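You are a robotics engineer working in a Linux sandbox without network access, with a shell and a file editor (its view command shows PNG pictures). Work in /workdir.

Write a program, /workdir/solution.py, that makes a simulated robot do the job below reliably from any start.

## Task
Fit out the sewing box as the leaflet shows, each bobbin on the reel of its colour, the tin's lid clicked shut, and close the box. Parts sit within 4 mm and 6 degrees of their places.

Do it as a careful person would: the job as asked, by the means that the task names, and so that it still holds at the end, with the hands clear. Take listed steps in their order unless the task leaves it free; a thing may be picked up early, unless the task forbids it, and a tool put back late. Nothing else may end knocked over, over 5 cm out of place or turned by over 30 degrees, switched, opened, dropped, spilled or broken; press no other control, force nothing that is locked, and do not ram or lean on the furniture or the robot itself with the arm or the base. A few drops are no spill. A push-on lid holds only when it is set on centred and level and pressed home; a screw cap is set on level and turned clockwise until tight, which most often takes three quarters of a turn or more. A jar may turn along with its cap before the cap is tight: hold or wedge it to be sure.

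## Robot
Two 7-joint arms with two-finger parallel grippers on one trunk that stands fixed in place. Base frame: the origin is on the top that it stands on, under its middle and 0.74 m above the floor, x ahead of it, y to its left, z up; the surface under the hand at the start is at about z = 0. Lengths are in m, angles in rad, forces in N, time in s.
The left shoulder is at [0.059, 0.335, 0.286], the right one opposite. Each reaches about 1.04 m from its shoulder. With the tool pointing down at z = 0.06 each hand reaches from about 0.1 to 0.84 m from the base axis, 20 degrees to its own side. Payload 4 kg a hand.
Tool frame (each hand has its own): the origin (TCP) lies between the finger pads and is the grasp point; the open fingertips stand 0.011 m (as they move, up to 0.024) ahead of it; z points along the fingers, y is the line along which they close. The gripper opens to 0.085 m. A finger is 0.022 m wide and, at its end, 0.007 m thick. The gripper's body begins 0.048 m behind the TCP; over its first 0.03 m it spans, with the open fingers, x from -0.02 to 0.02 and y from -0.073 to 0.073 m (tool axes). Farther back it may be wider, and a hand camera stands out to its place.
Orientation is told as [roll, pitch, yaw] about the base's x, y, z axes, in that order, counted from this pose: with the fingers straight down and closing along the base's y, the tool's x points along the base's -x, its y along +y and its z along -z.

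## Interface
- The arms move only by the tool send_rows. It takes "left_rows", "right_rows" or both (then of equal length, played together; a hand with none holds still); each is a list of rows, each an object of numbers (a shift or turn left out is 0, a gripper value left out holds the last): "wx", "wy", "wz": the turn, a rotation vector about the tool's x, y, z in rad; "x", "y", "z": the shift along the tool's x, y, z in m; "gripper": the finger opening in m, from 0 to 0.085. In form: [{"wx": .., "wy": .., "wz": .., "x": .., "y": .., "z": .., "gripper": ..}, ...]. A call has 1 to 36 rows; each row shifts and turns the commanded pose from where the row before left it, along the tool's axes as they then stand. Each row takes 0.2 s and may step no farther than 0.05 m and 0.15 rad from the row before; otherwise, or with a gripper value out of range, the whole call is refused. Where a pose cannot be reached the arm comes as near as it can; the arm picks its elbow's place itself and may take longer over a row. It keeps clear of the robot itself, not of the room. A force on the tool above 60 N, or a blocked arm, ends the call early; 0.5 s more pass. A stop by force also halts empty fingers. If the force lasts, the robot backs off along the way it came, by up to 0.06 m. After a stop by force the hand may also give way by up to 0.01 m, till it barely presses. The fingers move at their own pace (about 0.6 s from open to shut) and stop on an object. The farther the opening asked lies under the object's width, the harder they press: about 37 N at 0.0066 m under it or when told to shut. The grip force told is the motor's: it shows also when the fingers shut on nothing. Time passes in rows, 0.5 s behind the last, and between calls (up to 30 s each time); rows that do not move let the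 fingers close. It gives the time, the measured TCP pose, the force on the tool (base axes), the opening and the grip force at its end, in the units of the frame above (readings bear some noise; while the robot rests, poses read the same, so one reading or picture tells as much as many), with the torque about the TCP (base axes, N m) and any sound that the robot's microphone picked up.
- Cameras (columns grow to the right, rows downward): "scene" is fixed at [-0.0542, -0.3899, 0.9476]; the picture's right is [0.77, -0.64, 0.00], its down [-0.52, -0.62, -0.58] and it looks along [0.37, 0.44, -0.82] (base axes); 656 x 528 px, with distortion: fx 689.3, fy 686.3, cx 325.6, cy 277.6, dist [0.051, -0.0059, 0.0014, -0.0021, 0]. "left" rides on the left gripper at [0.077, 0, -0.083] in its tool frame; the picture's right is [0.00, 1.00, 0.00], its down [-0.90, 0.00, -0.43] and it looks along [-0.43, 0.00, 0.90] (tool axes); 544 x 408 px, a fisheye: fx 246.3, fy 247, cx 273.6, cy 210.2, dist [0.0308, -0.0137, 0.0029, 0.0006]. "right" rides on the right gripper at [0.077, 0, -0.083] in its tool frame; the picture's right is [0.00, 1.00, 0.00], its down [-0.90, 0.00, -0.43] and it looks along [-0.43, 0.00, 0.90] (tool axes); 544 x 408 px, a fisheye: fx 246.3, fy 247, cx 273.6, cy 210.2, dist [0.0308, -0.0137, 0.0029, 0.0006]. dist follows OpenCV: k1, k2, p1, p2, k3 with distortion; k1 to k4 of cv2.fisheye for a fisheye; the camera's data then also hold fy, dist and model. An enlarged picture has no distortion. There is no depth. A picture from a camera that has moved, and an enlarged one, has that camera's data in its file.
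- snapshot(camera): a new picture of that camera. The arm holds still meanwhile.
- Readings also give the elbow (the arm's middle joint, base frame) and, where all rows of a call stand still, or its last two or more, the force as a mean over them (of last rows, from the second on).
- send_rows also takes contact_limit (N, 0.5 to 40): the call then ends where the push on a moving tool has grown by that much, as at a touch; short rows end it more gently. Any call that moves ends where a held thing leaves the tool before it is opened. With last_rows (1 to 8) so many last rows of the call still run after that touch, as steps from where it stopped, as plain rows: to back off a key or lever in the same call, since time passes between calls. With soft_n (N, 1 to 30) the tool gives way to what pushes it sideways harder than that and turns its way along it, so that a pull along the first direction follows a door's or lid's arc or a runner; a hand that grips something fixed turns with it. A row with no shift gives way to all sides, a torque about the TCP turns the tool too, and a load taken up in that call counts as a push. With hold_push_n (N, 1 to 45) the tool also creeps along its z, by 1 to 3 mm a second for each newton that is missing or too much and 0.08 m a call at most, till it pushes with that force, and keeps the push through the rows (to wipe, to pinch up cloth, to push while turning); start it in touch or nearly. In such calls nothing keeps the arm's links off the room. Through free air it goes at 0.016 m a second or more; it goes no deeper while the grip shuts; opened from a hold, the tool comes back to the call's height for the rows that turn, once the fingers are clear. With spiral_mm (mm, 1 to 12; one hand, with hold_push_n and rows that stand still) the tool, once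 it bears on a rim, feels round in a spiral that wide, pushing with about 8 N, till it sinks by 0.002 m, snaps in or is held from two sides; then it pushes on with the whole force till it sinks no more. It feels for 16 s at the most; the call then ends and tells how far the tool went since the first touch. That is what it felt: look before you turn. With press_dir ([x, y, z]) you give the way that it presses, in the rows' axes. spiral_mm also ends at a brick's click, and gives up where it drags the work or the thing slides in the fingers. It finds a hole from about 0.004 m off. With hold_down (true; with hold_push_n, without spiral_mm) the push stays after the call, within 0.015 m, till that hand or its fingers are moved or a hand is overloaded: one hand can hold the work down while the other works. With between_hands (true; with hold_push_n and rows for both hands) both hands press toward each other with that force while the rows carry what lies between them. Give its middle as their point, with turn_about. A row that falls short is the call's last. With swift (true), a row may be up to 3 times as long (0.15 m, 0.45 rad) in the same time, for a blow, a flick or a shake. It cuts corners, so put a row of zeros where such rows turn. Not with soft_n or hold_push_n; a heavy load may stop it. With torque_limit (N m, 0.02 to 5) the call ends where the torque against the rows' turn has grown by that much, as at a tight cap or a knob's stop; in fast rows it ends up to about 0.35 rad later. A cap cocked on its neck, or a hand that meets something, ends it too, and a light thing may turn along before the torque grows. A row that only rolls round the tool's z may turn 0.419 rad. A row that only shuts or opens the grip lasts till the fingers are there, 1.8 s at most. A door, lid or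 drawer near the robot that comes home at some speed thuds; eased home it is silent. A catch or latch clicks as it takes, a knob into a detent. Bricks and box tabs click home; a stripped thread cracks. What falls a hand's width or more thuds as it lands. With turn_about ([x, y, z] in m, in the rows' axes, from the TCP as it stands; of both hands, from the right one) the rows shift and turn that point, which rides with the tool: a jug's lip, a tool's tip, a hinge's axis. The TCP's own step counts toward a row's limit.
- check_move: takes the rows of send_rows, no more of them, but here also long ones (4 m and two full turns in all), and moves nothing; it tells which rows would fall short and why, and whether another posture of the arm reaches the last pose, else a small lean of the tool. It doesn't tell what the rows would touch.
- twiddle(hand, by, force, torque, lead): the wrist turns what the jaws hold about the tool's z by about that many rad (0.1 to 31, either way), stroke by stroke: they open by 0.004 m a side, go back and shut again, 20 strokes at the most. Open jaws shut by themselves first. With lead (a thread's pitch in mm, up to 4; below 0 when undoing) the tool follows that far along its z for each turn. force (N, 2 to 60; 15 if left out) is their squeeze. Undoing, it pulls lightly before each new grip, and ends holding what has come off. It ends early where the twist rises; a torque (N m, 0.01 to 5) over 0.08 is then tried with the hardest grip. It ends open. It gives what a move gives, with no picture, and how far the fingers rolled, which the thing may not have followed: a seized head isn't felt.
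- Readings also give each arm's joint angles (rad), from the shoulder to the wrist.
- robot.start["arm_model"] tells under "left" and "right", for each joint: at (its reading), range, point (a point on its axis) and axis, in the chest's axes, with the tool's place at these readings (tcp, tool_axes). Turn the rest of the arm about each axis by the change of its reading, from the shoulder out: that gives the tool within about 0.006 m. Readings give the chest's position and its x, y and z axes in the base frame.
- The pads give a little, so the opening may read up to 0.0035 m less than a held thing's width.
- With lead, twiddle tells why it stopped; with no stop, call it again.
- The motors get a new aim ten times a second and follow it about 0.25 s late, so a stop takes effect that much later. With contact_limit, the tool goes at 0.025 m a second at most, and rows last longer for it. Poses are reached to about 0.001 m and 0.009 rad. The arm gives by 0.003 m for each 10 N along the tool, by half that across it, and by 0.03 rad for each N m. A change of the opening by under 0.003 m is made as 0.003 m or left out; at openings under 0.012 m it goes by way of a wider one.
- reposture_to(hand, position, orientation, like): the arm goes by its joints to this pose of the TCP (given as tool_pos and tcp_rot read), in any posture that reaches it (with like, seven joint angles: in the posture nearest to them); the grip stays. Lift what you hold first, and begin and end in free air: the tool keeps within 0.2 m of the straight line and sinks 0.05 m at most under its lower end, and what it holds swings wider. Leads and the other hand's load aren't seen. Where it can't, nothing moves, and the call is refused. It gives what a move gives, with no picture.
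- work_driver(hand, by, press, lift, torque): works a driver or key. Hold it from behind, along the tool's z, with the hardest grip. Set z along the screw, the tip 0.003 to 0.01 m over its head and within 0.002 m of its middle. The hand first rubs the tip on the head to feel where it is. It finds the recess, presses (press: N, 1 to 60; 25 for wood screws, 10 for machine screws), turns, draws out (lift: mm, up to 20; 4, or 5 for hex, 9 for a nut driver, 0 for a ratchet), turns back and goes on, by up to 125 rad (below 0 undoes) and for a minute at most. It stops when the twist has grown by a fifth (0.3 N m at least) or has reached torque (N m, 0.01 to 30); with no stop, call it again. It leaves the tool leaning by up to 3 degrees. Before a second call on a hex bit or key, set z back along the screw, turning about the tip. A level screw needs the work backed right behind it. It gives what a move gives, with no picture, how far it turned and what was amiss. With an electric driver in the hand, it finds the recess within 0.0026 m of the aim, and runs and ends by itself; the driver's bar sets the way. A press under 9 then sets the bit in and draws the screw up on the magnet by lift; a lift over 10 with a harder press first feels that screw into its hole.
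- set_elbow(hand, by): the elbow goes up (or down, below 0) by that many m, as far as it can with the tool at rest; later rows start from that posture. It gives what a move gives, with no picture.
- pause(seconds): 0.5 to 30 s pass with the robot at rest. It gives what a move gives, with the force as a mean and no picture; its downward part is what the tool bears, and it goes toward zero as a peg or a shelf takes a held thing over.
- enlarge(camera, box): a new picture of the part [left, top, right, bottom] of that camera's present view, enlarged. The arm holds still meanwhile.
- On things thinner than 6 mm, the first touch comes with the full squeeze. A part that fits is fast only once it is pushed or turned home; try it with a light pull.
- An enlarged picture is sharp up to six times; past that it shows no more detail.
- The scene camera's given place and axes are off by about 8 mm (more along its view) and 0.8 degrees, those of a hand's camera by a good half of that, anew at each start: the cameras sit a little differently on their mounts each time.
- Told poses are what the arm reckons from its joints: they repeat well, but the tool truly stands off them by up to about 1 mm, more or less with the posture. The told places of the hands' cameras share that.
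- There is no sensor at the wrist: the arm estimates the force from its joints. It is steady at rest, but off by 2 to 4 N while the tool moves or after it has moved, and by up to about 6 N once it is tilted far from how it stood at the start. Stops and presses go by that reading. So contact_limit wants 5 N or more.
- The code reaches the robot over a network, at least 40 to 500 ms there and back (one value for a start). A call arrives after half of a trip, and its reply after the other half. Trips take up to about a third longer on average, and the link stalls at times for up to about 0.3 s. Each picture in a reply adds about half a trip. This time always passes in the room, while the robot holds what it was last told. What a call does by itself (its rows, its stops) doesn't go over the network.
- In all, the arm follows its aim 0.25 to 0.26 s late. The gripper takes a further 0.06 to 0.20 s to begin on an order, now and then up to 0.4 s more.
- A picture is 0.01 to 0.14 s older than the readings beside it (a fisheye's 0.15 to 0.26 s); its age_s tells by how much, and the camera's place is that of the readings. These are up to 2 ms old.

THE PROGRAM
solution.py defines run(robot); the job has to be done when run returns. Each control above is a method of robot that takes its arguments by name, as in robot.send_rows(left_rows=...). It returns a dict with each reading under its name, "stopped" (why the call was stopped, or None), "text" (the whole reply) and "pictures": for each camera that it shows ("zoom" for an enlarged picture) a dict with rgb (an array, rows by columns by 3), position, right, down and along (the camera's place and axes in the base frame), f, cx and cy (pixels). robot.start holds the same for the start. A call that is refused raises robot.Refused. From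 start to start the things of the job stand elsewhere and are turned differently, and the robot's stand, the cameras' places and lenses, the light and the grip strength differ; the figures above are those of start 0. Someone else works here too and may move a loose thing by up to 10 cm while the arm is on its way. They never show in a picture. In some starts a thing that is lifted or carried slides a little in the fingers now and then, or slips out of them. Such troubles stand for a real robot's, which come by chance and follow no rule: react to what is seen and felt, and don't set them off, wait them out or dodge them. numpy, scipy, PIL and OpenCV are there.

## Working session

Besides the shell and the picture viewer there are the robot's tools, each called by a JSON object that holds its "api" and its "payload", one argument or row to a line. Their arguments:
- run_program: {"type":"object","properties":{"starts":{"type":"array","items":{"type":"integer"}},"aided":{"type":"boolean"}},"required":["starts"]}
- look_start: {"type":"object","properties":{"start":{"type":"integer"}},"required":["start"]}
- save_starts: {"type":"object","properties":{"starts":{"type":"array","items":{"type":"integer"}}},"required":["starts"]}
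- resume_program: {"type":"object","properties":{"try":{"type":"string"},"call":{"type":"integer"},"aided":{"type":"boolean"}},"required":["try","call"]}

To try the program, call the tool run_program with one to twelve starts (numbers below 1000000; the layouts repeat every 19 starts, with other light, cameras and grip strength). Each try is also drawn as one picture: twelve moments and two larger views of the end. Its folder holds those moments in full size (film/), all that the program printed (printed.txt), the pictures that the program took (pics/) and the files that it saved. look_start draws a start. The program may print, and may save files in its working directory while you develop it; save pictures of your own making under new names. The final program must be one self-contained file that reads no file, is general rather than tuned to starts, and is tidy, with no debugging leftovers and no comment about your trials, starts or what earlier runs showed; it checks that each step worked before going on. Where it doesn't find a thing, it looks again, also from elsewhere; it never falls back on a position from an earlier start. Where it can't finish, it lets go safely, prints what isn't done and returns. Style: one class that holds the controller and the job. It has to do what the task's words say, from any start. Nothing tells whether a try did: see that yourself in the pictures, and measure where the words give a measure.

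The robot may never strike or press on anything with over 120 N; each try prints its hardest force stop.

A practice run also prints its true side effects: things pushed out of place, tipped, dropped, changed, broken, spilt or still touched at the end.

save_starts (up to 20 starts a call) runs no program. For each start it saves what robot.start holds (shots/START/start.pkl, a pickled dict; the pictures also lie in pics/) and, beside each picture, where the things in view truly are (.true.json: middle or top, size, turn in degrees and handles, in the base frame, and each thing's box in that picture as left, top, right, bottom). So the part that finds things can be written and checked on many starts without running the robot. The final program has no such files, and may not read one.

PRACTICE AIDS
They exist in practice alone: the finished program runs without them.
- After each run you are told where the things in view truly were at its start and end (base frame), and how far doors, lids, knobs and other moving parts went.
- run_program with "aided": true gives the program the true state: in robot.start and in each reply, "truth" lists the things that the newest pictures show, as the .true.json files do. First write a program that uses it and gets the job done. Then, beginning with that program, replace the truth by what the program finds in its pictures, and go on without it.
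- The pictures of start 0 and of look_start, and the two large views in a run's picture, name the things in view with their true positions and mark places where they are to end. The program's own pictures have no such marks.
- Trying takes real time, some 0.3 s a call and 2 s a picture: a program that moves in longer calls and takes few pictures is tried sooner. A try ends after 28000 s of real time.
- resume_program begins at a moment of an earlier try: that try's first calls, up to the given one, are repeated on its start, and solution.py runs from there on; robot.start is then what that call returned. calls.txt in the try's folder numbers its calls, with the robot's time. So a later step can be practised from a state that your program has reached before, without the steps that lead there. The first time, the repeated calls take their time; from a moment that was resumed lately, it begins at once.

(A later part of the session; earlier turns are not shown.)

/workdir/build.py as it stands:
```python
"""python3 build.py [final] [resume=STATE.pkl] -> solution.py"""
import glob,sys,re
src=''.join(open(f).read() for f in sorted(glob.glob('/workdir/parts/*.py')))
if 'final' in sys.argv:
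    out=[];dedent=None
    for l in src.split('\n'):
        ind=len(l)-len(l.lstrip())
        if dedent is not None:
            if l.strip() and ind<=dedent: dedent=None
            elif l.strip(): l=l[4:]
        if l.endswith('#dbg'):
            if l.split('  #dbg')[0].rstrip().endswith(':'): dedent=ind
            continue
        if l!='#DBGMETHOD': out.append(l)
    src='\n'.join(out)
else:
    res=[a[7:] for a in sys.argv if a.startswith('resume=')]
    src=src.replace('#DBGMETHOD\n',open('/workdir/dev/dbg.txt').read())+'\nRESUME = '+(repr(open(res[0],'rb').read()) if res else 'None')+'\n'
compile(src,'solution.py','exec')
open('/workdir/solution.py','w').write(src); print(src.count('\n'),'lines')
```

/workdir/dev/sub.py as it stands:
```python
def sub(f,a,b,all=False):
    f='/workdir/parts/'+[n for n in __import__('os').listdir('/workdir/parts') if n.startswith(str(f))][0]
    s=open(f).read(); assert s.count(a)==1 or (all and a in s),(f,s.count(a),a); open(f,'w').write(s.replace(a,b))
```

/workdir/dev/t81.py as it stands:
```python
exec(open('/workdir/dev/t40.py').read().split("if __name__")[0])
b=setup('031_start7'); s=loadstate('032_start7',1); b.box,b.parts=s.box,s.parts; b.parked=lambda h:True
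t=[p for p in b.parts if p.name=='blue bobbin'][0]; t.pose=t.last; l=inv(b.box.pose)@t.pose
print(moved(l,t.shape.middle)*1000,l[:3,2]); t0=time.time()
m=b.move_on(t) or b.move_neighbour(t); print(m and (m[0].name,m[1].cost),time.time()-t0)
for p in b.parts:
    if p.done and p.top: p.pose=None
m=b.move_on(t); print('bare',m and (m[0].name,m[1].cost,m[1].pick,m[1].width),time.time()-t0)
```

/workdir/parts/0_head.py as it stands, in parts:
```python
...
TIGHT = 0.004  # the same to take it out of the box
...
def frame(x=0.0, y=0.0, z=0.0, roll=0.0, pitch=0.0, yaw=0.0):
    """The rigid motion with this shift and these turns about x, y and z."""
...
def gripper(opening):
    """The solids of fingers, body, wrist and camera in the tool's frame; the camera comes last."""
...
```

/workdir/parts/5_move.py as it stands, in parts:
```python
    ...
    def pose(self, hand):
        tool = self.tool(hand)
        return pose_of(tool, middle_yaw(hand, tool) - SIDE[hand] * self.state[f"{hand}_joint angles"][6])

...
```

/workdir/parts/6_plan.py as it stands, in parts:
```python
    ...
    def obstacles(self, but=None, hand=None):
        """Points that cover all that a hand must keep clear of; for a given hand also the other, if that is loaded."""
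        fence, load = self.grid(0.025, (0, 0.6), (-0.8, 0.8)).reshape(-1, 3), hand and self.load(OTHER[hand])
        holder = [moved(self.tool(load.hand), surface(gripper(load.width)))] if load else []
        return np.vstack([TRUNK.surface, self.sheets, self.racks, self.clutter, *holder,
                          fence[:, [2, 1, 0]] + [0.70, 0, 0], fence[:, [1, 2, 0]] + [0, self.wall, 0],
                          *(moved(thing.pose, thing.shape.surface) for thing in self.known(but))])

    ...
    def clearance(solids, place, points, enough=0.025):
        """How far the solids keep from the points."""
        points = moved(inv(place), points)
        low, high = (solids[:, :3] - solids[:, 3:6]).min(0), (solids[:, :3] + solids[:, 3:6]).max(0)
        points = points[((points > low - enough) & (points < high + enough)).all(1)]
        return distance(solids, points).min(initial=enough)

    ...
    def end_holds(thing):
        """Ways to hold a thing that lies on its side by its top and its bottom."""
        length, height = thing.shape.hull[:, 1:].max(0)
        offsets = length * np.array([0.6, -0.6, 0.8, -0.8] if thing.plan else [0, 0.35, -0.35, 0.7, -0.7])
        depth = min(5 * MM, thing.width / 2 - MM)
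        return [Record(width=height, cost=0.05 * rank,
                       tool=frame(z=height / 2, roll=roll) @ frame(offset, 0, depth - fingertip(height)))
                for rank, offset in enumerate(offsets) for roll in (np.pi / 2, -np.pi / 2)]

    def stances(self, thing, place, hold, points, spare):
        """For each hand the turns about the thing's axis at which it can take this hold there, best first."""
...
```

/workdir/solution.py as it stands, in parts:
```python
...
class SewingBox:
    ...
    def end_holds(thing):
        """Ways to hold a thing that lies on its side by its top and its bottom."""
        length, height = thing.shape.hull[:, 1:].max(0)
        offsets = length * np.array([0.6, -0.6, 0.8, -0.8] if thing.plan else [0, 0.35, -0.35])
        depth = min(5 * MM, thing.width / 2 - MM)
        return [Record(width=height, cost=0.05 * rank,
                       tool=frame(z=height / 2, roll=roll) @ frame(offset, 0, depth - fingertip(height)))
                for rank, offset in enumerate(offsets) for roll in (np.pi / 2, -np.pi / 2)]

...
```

```bash
cd /workdir && cat >> dev/t81.py <<'E'
pts=b.obstacles(t)
for hold in b.end_holds(t):
    solids=gripper(hold.width+TIGHT); best=[]
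    for turn in np.pi*np.arange(24)/12:
        tool=t.pose@frame(yaw=turn)@hold.tool
        if tool[2,2]<-0.5: best.append((round(np.degrees(turn)),round(b.clearance(solids[:8],tool,pts)*1000,1),round(b.clearance(solids[8:-2],tool,pts)*1000,1),round(b.clearance(solids[-2:],tool,pts)*1000,1)))
    print(hold.cost,[tuple(map(float,x)) for x in best], {h:len(v) for h,v in b.stances(t,t.pose,hold,pts,TIGHT).items()})
E
sed -i 's/^m=b.move_on(t) or.*//' dev/t81.py; python3 dev/t81.py 0
```

```text
[ 22.28 -65.82  26.16] [-0.22  0.97  0.06]
bare None 6.3798182010650635
0.0 [(225.0, -5.8, 13.5, 7.5), (240.0, -6.4, 25.0, 25.0), (255.0, -4.0, 25.0, 25.0), (270.0, -2.1, 16.0, 25.0), (285.0, -13.0, 11.7, 25.0), (300.0, -13.1, 5.7, 25.0), (315.0, -13.1, 4.2, 25.0)] {'left': 0, 'right': 0}
0.0 [(45.0, -5.8, 13.5, 25.0), (60.0, -6.4, 25.0, 25.0), (75.0, -4.0, 25.0, 25.0), (90.0, -2.1, 16.0, 25.0), (105.0, -13.0, 11.7, 25.0), (120.0, -13.1, 5.7, 25.0), (135.0, -13.1, 4.2, 8.0)] {'left': 0, 'right': 0}
0.05 [(225.0, -5.2, 11.1, 7.5), (240.0, -6.4, 25.0, 25.0), (255.0, -5.4, 25.0, 25.0), (270.0, -2.6, 16.2, 25.0), (285.0, -10.0, 11.9, 25.0), (300.0, -13.4, 5.7, 25.0), (315.0, -13.1, 4.2, 25.0)] {'left': 0, 'right': 0}
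0.05 [(45.0, -5.9, 15.9, 25.0), (60.0, -6.1, 25.0, 25.0), (75.0, -4.0, 23.8, 25.0), (90.0, -4.0, 16.0, 25.0), (105.0, -13.1, 11.7, 25.0), (120.0, -13.1, 5.7, 25.0), (135.0, -12.3, 4.2, 7.4)] {'left': 0, 'right': 0}
0.1 [(225.0, -5.9, 15.9, 7.5), (240.0, -6.1, 25.0, 25.0), (255.0, -4.0, 23.8, 25.0), (270.0, -4.0, 16.0, 25.0), (285.0, -13.1, 11.7, 25.0), (300.0, -13.1, 5.7, 25.0), (315.0, -12.3, 4.2, 25.0)] {'left': 0, 'right': 0}
0.1 [(45.0, -5.2, 11.1, 25.0), (60.0, -6.4, 25.0, 25.0), (75.0, -5.4, 25.0, 25.0), (90.0, -2.6, 16.2, 25.0), (105.0, -10.0, 11.9, 25.0), (120.0, -13.4, 5.7, 25.0), (135.0, -13.1, 4.2, 9.8)] {'left': 0, 'right': 0}
0.15000000000000002 [(225.0, -5.2, 8.6, 7.5), (240.0, -5.4, 24.8, 25.0), (255.0, -6.3, 25.0, 25.0), (270.0, -2.7, 17.0, 25.0), (285.0, -7.4, 12.0, 25.0), (300.0, -13.4, 5.9, 25.0), (315.0, -13.1, 4.2, 25.0)] {'left': 0, 'right': 0}
0.15000000000000002 [(45.0, -5.9, 18.4, 25.0), (60.0, -4.1, 25.0, 25.0), (75.0, -1.9, 22.9, 25.0), (90.0, -7.5, 16.0, 25.0), (105.0, -13.1, 11.6, 25.0), (120.0, -13.1, 5.7, 25.0), (135.0, -11.4, 4.2, 7.4)] {'left': 0, 'right': 0}
0.2 [(225.0, -5.9, 18.4, 7.5), (240.0, -4.1, 25.0, 25.0), (255.0, -1.9, 22.9, 25.0), (270.0, -7.5, 16.0, 25.0), (285.0, -13.1, 11.6, 25.0), (300.0, -13.1, 5.7, 25.0), (315.0, -11.4, 4.2, 25.0)] {'left': 0, 'right': 0}
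0.2 [(45.0, -5.2, 8.6, 25.0), (60.0, -5.4, 24.8, 25.0), (75.0, -6.3, 25.0, 25.0), (90.0, -2.7, 17.0, 25.0), (105.0, -7.4, 12.0, 25.0), (120.0, -13.4, 5.9, 25.0), (135.0, -13.1, 4.2, 12.0)] {'left': 0, 'right': 0}
```

```bash
cd /workdir && python3 - <<'E'
exec(open('dev/sub.py').read())
sub(6,"else [0, 0.35, -0.35, 0.7, -0.7])","else [0, 0.35, -0.35])")
E
python3 build.py && grep -c "on purpose" solution.py; tail -2 solution.py | cut -c1-80; : > /tmp/mon.txt
```

```text
1941 lines
0

RESUME = None
```

{"api": "run_program", "payload": {
  "starts": [20,25,52,53,54,55]
}}

```text
start 20: the program ran to its end; ended at 1242 s after 720 calls; force stops 0; side effects: none; picture: runs/033_start20/film.png
truly, at the start (base frame, m): sewing box middle [0.285, 0.185, 0.018], turned -90.0 degrees; long divider middle [0.456, 0.473, 0.026], turned -67.0 degrees; short divider middle [0.425, 0.46, 0.026], turned -67.0 degrees; short divider middle [0.394, 0.447, 0.026], turned -67.0 degrees; peg rail middle [0.319, -0.12, 0.034], turned -87.0 degrees; cotton reel middle [0.44, -0.118, 0.022], turned -133.0 degrees; full bobbin middle [0.47, 0.277, 0.006], turned 109.0 degrees; cotton reel middle [0.236, -0.05, 0.022], turned -142.0 degrees; full bobbin middle [0.093, 0.042, 0.006], turned 88.0 degrees; cotton reel middle [0.117, -0.014, 0.022], turned 90.0 degrees; full bobbin middle [0.134, -0.224, 0.006], turned -40.0 degrees; cotton reel middle [0.401, 0.017, 0.022], turned 98.0 degrees; full bobbin middle [0.136, 0.03, 0.006], turned -118.0 degrees; cotton reel middle [0.149, -0.114, 0.022], turned -177.0 degrees; full bobbin middle [0.486, 0.161, 0.006], turned 18.0 degrees; felt pincushion middle [0.124, 0.115, 0.018], turned -2.0 degrees
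truly, at the end (base frame, m): sewing box middle [0.287, 0.186, 0.018], turned -91.0 degrees; long divider middle [0.294, 0.186, 0.028], turned -91.0 degrees; short divider middle [0.257, 0.226, 0.028], turned -1.0 degrees; short divider middle [0.256, 0.146, 0.028], turned -1.0 degrees; peg rail middle [0.335, 0.187, 0.042], turned -91.0 degrees; cotton reel middle [0.337, 0.276, 0.038], turned -133.0 degrees; full bobbin middle [0.337, 0.276, 0.066], turned 111.0 degrees; cotton reel middle [0.336, 0.232, 0.038], turned -143.0 degrees; cotton reel middle [0.335, 0.186, 0.038], turned 14.0 degrees; cotton reel middle [0.335, 0.141, 0.038], turned 144.0 degrees; full bobbin middle [0.335, 0.142, 0.066], turned -95.0 degrees; full bobbin middle [0.334, 0.097, 0.066], turned 2.0 degrees; felt pincushion middle [0.251, 0.267, 0.026], turned -125.0 degrees; steel thimble middle [0.23, 0.187, 0.019], turned 9.0 degrees; needle case middle [0.266, 0.186, 0.037], turned 60.0 degrees; button tin middle [0.249, 0.107, 0.022], turned 16.0 degrees
At 720 s: the green bobbin has slipped out of the fingers
The job is done.

start 25: the program ran to its end; ended at 1551 s after 859 calls; force stops 0; side effects: none; picture: runs/033_start25/film.png
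truly, at the start (base frame, m): sewing box middle [0.28, 0.182, 0.018], turned -87.0 degrees; long divider middle [0.496, 0.366, 0.026], turned -92.0 degrees; short divider middle [0.462, 0.367, 0.026], turned -92.0 degrees; short divider middle [0.428, 0.368, 0.026], turned -92.0 degrees; peg rail middle [0.335, -0.09, 0.034], turned -88.0 degrees; cotton reel middle [0.095, 0.189, 0.022], turned 40.0 degrees; full bobbin middle [0.459, -0.177, 0.006], turned -178.0 degrees; cotton reel middle [0.438, 0.223, 0.022], turned -173.0 degrees; full bobbin middle [0.45, -0.003, 0.006], turned 50.0 degrees; cotton reel middle [0.072, -0.193, 0.022], turned -162.0 degrees; full bobbin middle [0.059, 0.062, 0.006], turned -13.0 degrees; cotton reel middle [0.527, -0.178, 0.022], turned -96.0 degrees; full bobbin middle [0.186, -0.19, 0.006], turned -124.0 degrees; cotton reel middle [0.262, -0.057, 0.022], turned -46.0 degrees; full bobbin middle [0.399, -0.054, 0.006], turned 147.0 degrees; felt pincushion middle [0.458, 0.145, 0.018], turned -141.0 degrees
truly, at the end (base frame, m): sewing box middle [0.28, 0.182, 0.018], turned -87.0 degrees; long divider middle [0.287, 0.182, 0.028], turned -87.0 degrees; short divider middle [0.252, 0.14, 0.028], turned 3.0 degrees; short divider middle [0.247, 0.22, 0.028], turned 3.0 degrees; peg rail middle [0.328, 0.185, 0.042], turned -87.0 degrees; cotton reel middle [0.322, 0.276, 0.038], turned -33.0 degrees; full bobbin middle [0.323, 0.275, 0.066], turned -175.0 degrees; cotton reel middle [0.326, 0.23, 0.038], turned 175.0 degrees; full bobbin middle [0.325, 0.23, 0.066], turned 54.0 degrees; cotton reel middle [0.328, 0.184, 0.038], turned -113.0 degrees; full bobbin middle [0.328, 0.185, 0.066], turned -125.0 degrees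; cotton reel middle [0.331, 0.141, 0.038], turned -33.0 degrees; full bobbin middle [0.331, 0.141, 0.066], turned -122.0 degrees; cotton reel middle [0.333, 0.095, 0.038], turned -28.0 degrees; full bobbin middle [0.334, 0.095, 0.066], turned 150.0 degrees; felt pincushion middle [0.238, 0.262, 0.026], turned -93.0 degrees
At 755 s: the green bobbin isn't between the fingers
At 951 s: the needle case has slipped out of the fingers
At 1326 s: the button tin isn't where it was
The job is done.

start 52: the program ran to its end; ended at 1232 s after 749 calls; force stops 0; side effects: none; picture: runs/033_start52/film.png
truly, at the start (base frame, m): sewing box middle [0.3, 0.189, 0.018], turned -94.0 degrees; long divider middle [0.473, 0.438, 0.026], turned -75.0 degrees; short divider middle [0.44, 0.43, 0.026], turned -75.0 degrees; short divider middle [0.407, 0.421, 0.026], turned -75.0 degrees; peg rail middle [0.348, -0.103, 0.034], turned -92.0 degrees; cotton reel middle [0.023, -0.129, 0.022], turned 128.0 degrees; full bobbin middle [0.16, 0.263, 0.006], turned 141.0 degrees; cotton reel middle [0.14, -0.066, 0.022], turned 68.0 degrees; full bobbin middle [0.433, -0.039, 0.006], turned 157.0 degrees; cotton reel middle [0.529, -0.106, 0.022], turned 92.0 degrees; full bobbin middle [0.145, 0.075, 0.006], turned 25.0 degrees; cotton reel middle [0.118, 0.003, 0.022], turned 95.0 degrees; full bobbin middle [0.217, -0.069, 0.006], turned -137.0 degrees; cotton reel middle [0.489, 0.045, 0.022], turned -3.0 degrees; full bobbin middle [0.33, -0.254, 0.006], turned 3.0 degrees; felt pincushion middle [0.464, 0.235, 0.018], turned 116.0 degrees
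truly, at the end (base frame, m): sewing box middle [0.3, 0.189, 0.018], turned -94.0 degrees; long divider middle [0.308, 0.188, 0.028], turned -94.0 degrees; short divider middle [0.267, 0.151, 0.028], turned -4.0 degrees; short divider middle [0.273, 0.231, 0.028], turned -4.0 degrees; peg rail middle [0.349, 0.185, 0.042], turned -94.0 degrees; full bobbin middle [0.356, 0.275, 0.066], turned 138.0 degrees; cotton reel middle [0.353, 0.229, 0.038], turned 78.0 degrees; full bobbin middle [0.353, 0.229, 0.066], turned 168.0 degrees; cotton reel middle [0.35, 0.184, 0.038], turned 133.0 degrees; full bobbin middle [0.349, 0.185, 0.066], turned 21.0 degrees; cotton reel middle [0.346, 0.14, 0.038], turned 61.0 degrees; full bobbin middle [0.346, 0.14, 0.066], turned -141.0 degrees; cotton reel middle [0.342, 0.094, 0.038], turned -8.0 degrees; full bobbin middle [0.342, 0.095, 0.066], turned 74.0 degrees; felt pincushion middle [0.27, 0.273, 0.026], turned 67.0 degrees; steel thimble middle [0.245, 0.193, 0.019], turned 174.0 degrees
At 462 s: the peg rail has slipped out of the fingers
The job is done.

start 53: the program ran to its end; ended at 1192 s after 633 calls; force stops 0; side effects: none; picture: runs/033_start53/film.png
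truly, at the start (base frame, m): sewing box middle [0.281, 0.224, 0.018], turned -91.0 degrees; long divider middle [0.485, 0.481, 0.026], turned -80.0 degrees; short divider middle [0.451, 0.475, 0.026], turned -80.0 degrees; short divider middle [0.418, 0.469, 0.026], turned -80.0 degrees; peg rail middle [0.287, -0.055, 0.034], turned -99.0 degrees; cotton reel middle [0.15, 0.036, 0.022], turned -46.0 degrees; full bobbin middle [0.077, 0.169, 0.006], turned -161.0 degrees; cotton reel middle [0.12, 0.217, 0.022], turned -18.0 degrees; full bobbin middle [0.165, -0.238, 0.006], turned 6.0 degrees; cotton reel middle [0.253, -0.229, 0.022], turned 38.0 degrees; full bobbin middle [0.47, -0.104, 0.006], turned 97.0 degrees; cotton reel middle [0.405, -0.213, 0.022], turned 138.0 degrees; full bobbin middle [0.12, -0.133, 0.006], turned -134.0 degrees; cotton reel middle [0.195, -0.15, 0.022], turned -40.0 degrees; full bobbin middle [0.496, 0.225, 0.006], turned -131.0 degrees; felt pincushion middle [0.434, 0.157, 0.018], turned 17.0 degrees
truly, at the end (base frame, m): sewing box middle [0.281, 0.224, 0.018], turned -90.0 degrees; long divider middle [0.289, 0.224, 0.028], turned -90.0 degrees; short divider middle [0.25, 0.184, 0.028], turned 0.0 degrees; short divider middle [0.251, 0.264, 0.028], turned 0.0 degrees; peg rail middle [0.33, 0.223, 0.042], turned -90.0 degrees; cotton reel middle [0.33, 0.313, 0.038], turned -16.0 degrees; full bobbin middle [0.33, 0.313, 0.066], turned 139.0 degrees; cotton reel middle [0.33, 0.269, 0.038], turned 42.0 degrees; full bobbin middle [0.33, 0.268, 0.066], turned -9.0 degrees; cotton reel middle [0.331, 0.223, 0.038], turned 53.0 degrees; full bobbin middle [0.33, 0.223, 0.066], turned 97.0 degrees; cotton reel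 middle [0.329, 0.178, 0.038], turned 154.0 degrees; full bobbin middle [0.33, 0.178, 0.066], turned -134.0 degrees; cotton reel middle [0.329, 0.133, 0.038], turned -25.0 degrees; full bobbin middle [0.33, 0.133, 0.066], turned -100.0 degrees; felt pincushion middle [0.244, 0.305, 0.026], turned 48.0 degrees
The job is done.

start 54: the program ran to its end; ended at 1383 s after 720 calls; force stops 0; side effects: none; picture: runs/033_start54/film.png
truly, at the start (base frame, m): sewing box middle [0.287, 0.19, 0.018], turned -93.0 degrees; long divider middle [0.468, 0.51, 0.026], turned -72.0 degrees; short divider middle [0.436, 0.499, 0.026], turned -72.0 degrees; short divider middle [0.403, 0.489, 0.026], turned -72.0 degrees; peg rail middle [0.348, -0.085, 0.034], turned -88.0 degrees; cotton reel middle [0.276, -0.103, 0.022], turned -174.0 degrees; full bobbin middle [0.516, -0.15, 0.006], turned 11.0 degrees; cotton reel middle [0.132, 0.057, 0.022], turned 76.0 degrees; full bobbin middle [0.593, -0.154, 0.006], turned 105.0 degrees; cotton reel middle [0.263, -0.035, 0.022], turned -178.0 degrees; full bobbin middle [0.147, 0.104, 0.006], turned -23.0 degrees; cotton reel middle [0.145, -0.023, 0.022], turned 103.0 degrees; full bobbin middle [0.085, -0.065, 0.006], turned 93.0 degrees; cotton reel middle [0.214, -0.179, 0.022], turned 65.0 degrees; full bobbin middle [0.459, -0.131, 0.006], turned -132.0 degrees; felt pincushion middle [0.435, -0.044, 0.018], turned 37.0 degrees
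truly, at the end (base frame, m): sewing box middle [0.288, 0.19, 0.018], turned -93.0 degrees; long divider middle [0.295, 0.189, 0.028], turned -93.0 degrees; short divider middle [0.259, 0.232, 0.028], turned -3.0 degrees; short divider middle [0.255, 0.152, 0.028], turned -3.0 degrees; peg rail middle [0.336, 0.187, 0.042], turned -93.0 degrees; cotton reel middle [0.341, 0.277, 0.038], turned -162.0 degrees; full bobbin middle [0.341, 0.277, 0.066], turned -7.0 degrees; cotton reel middle [0.338, 0.233, 0.038], turned 73.0 degrees; full bobbin middle [0.339, 0.232, 0.066], turned 109.0 degrees; cotton reel middle [0.337, 0.187, 0.038], turned -136.0 degrees; full bobbin middle [0.336, 0.188, 0.066], turned -26.0 degrees; cotton reel middle [0.334, 0.142, 0.038], turned 99.0 degrees; full bobbin middle [0.334, 0.142, 0.066], turned 124.0 degrees; cotton reel middle [0.331, 0.096, 0.038], turned 77.0 degrees; full bobbin middle [0.331, 0.097, 0.066], turned -135.0 degrees; felt pincushion middle [0.255, 0.273, 0.026], turned 34.0 degrees
At 962 s: the thimble isn't where it was
The job is done.

start 55: the program ran to its end; ended at 1425 s after 777 calls; force stops 0; side effects: none; picture: runs/033_start55/film.png
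truly, at the start (base frame, m): sewing box middle [0.313, 0.092, 0.018], turned -92.0 degrees; long divider middle [0.477, 0.336, 0.026], turned -93.0 degrees; short divider middle [0.443, 0.338, 0.026], turned -93.0 degrees; short divider middle [0.409, 0.34, 0.026], turned -93.0 degrees; peg rail middle [0.353, -0.194, 0.034], turned -90.0 degrees; cotton reel middle [0.062, -0.18, 0.022], turned 83.0 degrees; full bobbin middle [0.411, -0.331, 0.006], turned 167.0 degrees; cotton reel middle [0.123, -0.256, 0.022], turned -27.0 degrees; full bobbin middle [0.262, -0.261, 0.006], turned 178.0 degrees; cotton reel middle [0.282, -0.391, 0.022], turned 2.0 degrees; full bobbin middle [0.264, -0.163, 0.006], turned 176.0 degrees; cotton reel middle [0.105, 0.163, 0.022], turned -49.0 degrees; full bobbin middle [0.415, -0.257, 0.006], turned 98.0 degrees; cotton reel middle [0.477, 0.046, 0.022], turned -102.0 degrees; full bobbin middle [0.201, -0.089, 0.006], turned 16.0 degrees; felt pincushion middle [0.464, 0.123, 0.018], turned 155.0 degrees
truly, at the end (base frame, m): sewing box middle [0.313, 0.092, 0.018], turned -92.0 degrees; long divider middle [0.32, 0.091, 0.028], turned -92.0 degrees; short divider middle [0.284, 0.133, 0.028], turned -2.0 degrees; short divider middle [0.281, 0.052, 0.028], turned -2.0 degrees; peg rail middle [0.361, 0.09, 0.042], turned -92.0 degrees; full bobbin middle [0.364, 0.18, 0.066], turned -85.0 degrees; cotton reel middle [0.363, 0.134, 0.038], turned -164.0 degrees; full bobbin middle [0.362, 0.135, 0.066], turned -170.0 degrees; cotton reel middle [0.361, 0.089, 0.038], turned -45.0 degrees; full bobbin middle [0.361, 0.089, 0.066], turned 175.0 degrees; cotton reel middle [0.359, 0.045, 0.038], turned 83.0 degrees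; full bobbin middle [0.36, 0.045, 0.066], turned 90.0 degrees; cotton reel middle [0.358, 0.0, 0.038], turned -74.0 degrees; full bobbin middle [0.358, -0.001, 0.066], turned 14.0 degrees; felt pincushion middle [0.279, 0.174, 0.026], turned 153.0 degrees; steel thimble middle [0.257, 0.093, 0.019], turned 110.0 degrees
At 1258 s: the box lid isn't where it was
The job is done.
```

```bash
cd /workdir; sort -k3 -n /tmp/mon.txt | head -3; awk 'NR%10==0' /tmp/mon.txt | head -20; python3 dev/sum.py 033; cat dev/sum.py
```

```text
23:29:13 avail 1366 | 431:python3.13 413:python3.13 411:python3.13 411:python3.13 407:python3.13 392:python3.13 
23:29:33 avail 1390 | 436:python3.13 413:python3.13 411:python3.13 408:python3.13 396:python3.13 392:python3.13 
23:28:53 avail 1397 | 413:python3.13 411:python3.13 411:python3.13 409:python3.13 408:python3.13 407:python3.13 
23:26:32 avail 1661 | 452:python3.13 418:python3.13 386:python3.13 382:python3.13 363:python3.13 169:python3.13 
23:29:53 avail 1533 | 413:python3.13 408:python3.13 377:python3.13 376:python3.13 373:python3.13 373:python3.13 
23:33:13 avail 1588 | 390:python3.13 387:python3.13 377:python3.13 374:python3.13 374:python3.13 373:python3.13 
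23:36:33 avail 1554 | 405:python3.13 390:python3.13 387:python3.13 377:python3.13 374:python3.13 374:python3.13 
23:39:53 avail 1584 | 405:python3.13 390:python3.13 377:python3.13 374:python3.13 374:python3.13 354:python3.13 
23:43:14 avail 1551 | 405:python3.13 405:python3.13 390:python3.13 377:python3.13 374:python3.13 354:python3.13 
23:46:34 avail 2890 | 410:python3.13 354:python3.13 
033_start20 inspect low: [(0.37, 'pincushion'), (0.4, 'tin lid')] SLID 3 reposture 9 real 1292
033_start25 inspect low: [(0.38, 'tin lid'), (0.4, 'pincushion')] SLID 0 reposture 14 real 1449
033_start52 inspect low: [(0.41, 'tin lid'), (0.41, 'tin lid')] SLID 2 reposture 7 real 1286
033_start53 inspect low: [(0.47, 'pincushion'), (0.49, 'blue bobbin')] SLID 0 reposture 6 real 1186
033_start54 inspect low: [(0.41, 'pincushion'), (0.43, 'pincushion')] SLID 0 reposture 8 real 1260
033_start55 inspect low: [(0.36, 'tin lid'), (0.41, 'tin lid')] SLID 4 reposture 10 real 1316
"""python3 dev/sum.py RUNPREFIX: lowest supports per kind, and a sheet of the last look into each box"""
import sys,glob,re,cv2,numpy as np
ims=[]
for run in sorted(glob.glob(f'/workdir/runs/{sys.argv[1]}_start*'),key=lambda r:int(r.split('start')[-1])):
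    log=open(run+'/log.txt',errors='ignore').read()
    last=log[log.rfind('=== box lid') if False else log.find('=== box lid'):]
    low=[(min(map(float,s.split())),n) for n,s in re.findall(r'fit#\d+ ([a-z ]+) \[.*?\] \[([\d. ]+)\]',last[:last.find('plan box lid')])]
    m=re.findall(r'fit#(\d+) box \[',last[:last.find('plan box lid')])
    print(run.split('/')[-1],'inspect low:',sorted(low)[:2],'SLID',log.count('SLID'),'reposture',log.count('reposture'),'real',re.findall(r'real=(\d+)',log)[-1])
    if m:
        im=cv2.resize(cv2.imread(f'{run}/f{int(m[0]):03d}.jpg'),(420,420),interpolation=cv2.INTER_AREA); cv2.putText(im,run.split('start')[-1],(5,25),0,0.9,(0,0,255),2); ims.append(im)
c=4 if len(ims)>6 else 3
while len(ims)%c: ims.append(0*ims[0])
if ims: cv2.imwrite('/tmp/a.png',np.vstack([np.hstack(ims[i:i+c]) for i in range(0,len(ims),c)]))
```

View /tmp/a.png

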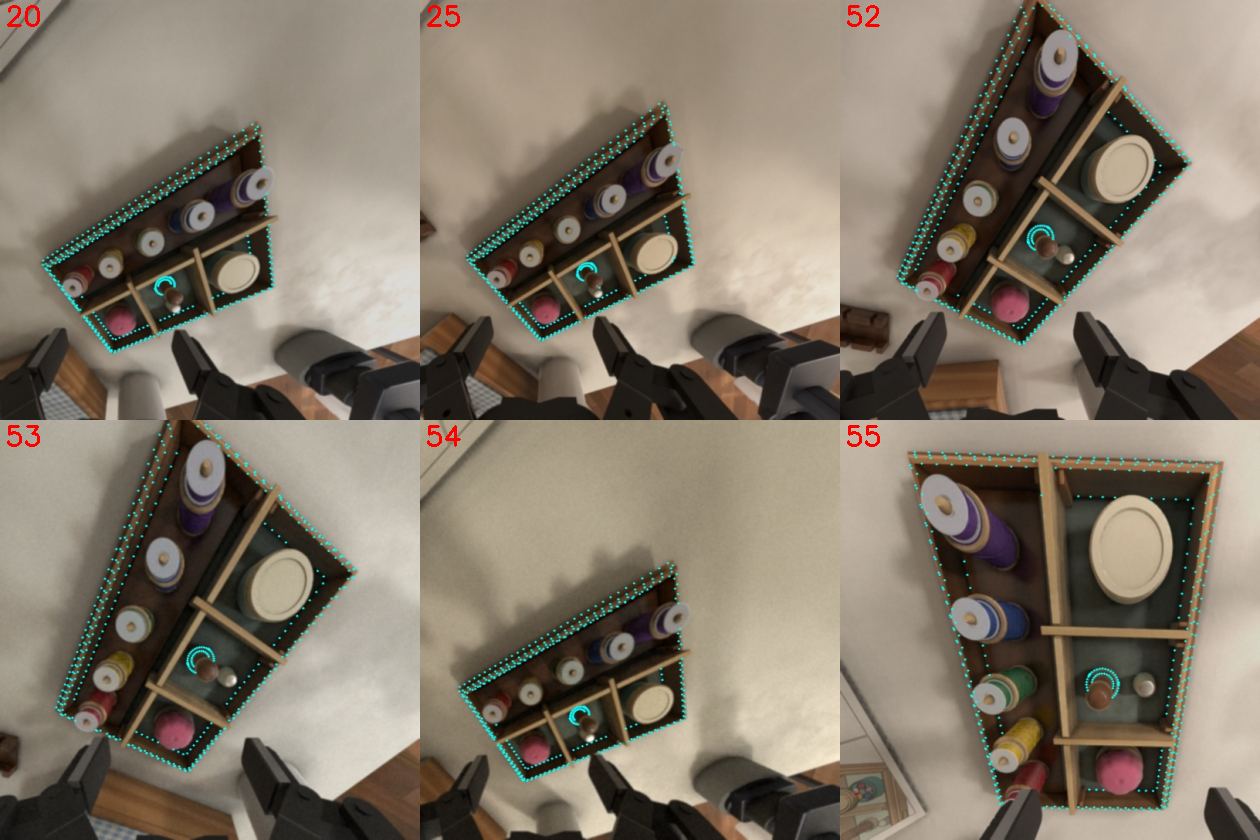

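```bash
cd /workdir && cp solution.py bak/solution_dbg_033.py && cp -r parts bak/parts_033 && cat > dev/ends.py <<'E'
"""python3 dev/ends.py RUNPREFIX: last film frame of each try"""
import sys,glob,cv2,numpy as np
ims=[]
for run in sorted(glob.glob(f'/workdir/runs/{sys.argv[1]}_start*'),key=lambda r:int(r.split('start')[-1])):
    f=cv2.imread(run+'/film.png'); im=np.ascontiguousarray(f[600:1000,70:570]); cv2.putText(im,run.split('start')[-1],(5,25),0,0.9,(0,0,255),2); ims.append(im)
c=3
while len(ims)%c: ims.append(0*ims[0])
cv2.imwrite('/tmp/a.png',np.vstack([np.hstack(ims[i:i+c]) for i in range(0,len(ims),c)]))
E
python3 dev/ends.py 033; ls runs/033_start20 | grep -v "^f[0-9]\|state\|survey"; ls runs/033_start20/film | head -20; for r in runs/033_start*; do echo $r $(grep -c "snap\|click" $r/log.txt) $(grep "placed" $r/log.txt | tail -4 | tr -d '\n'); done
```

```text
calls.txt
film
film.png
log.txt
pics
printed.txt
solution.py
00_0s.png
01_53s.png
02_94s.png
03_120s.png
04_204s.png
05_292s.png
06_409s.png
07_563s.png
08_784s.png
09_918s.png
10_1075s.png
11_1242s.png
runs/033_start20 1 placed [ 0.7 0.8 -0. ] placed [0.2 0.7 0. ] placed [-0. 0. 0.] placed [-0.2 0.7 -0. ]
runs/033_start25 1 placed [1.1 0.5 0. ] placed [ 0.3 -0.7 0. ] placed [0. 0. 0.] placed [-0.3 0.3 0. ]
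runs/033_start52 1 placed [ 0.3 1.9 -0. ] placed [ 0.1 -0.5 0. ] placed [0. 0. 0.] placed [-0.3 0.2 0. ]
runs/033_start53 1 placed [ 0.5 1. -0. ] placed [0.3 0.3 0. ] placed [0. 0. 0.] placed [-0.3 -0.6 0. ]
runs/033_start54 1 placed [-0.5 -0.7 -0. ] placed [-0.1 0.8 0. ] placed [0. 0. 0.] placed [-0.2 -0.3 0. ]
runs/033_start55 1 placed [-0.6 0.8 0. ] placed [-1.1 -2.4 0. ] placed [-0. 0. 0.] placed [-0.2 -0.4 0. ]
```

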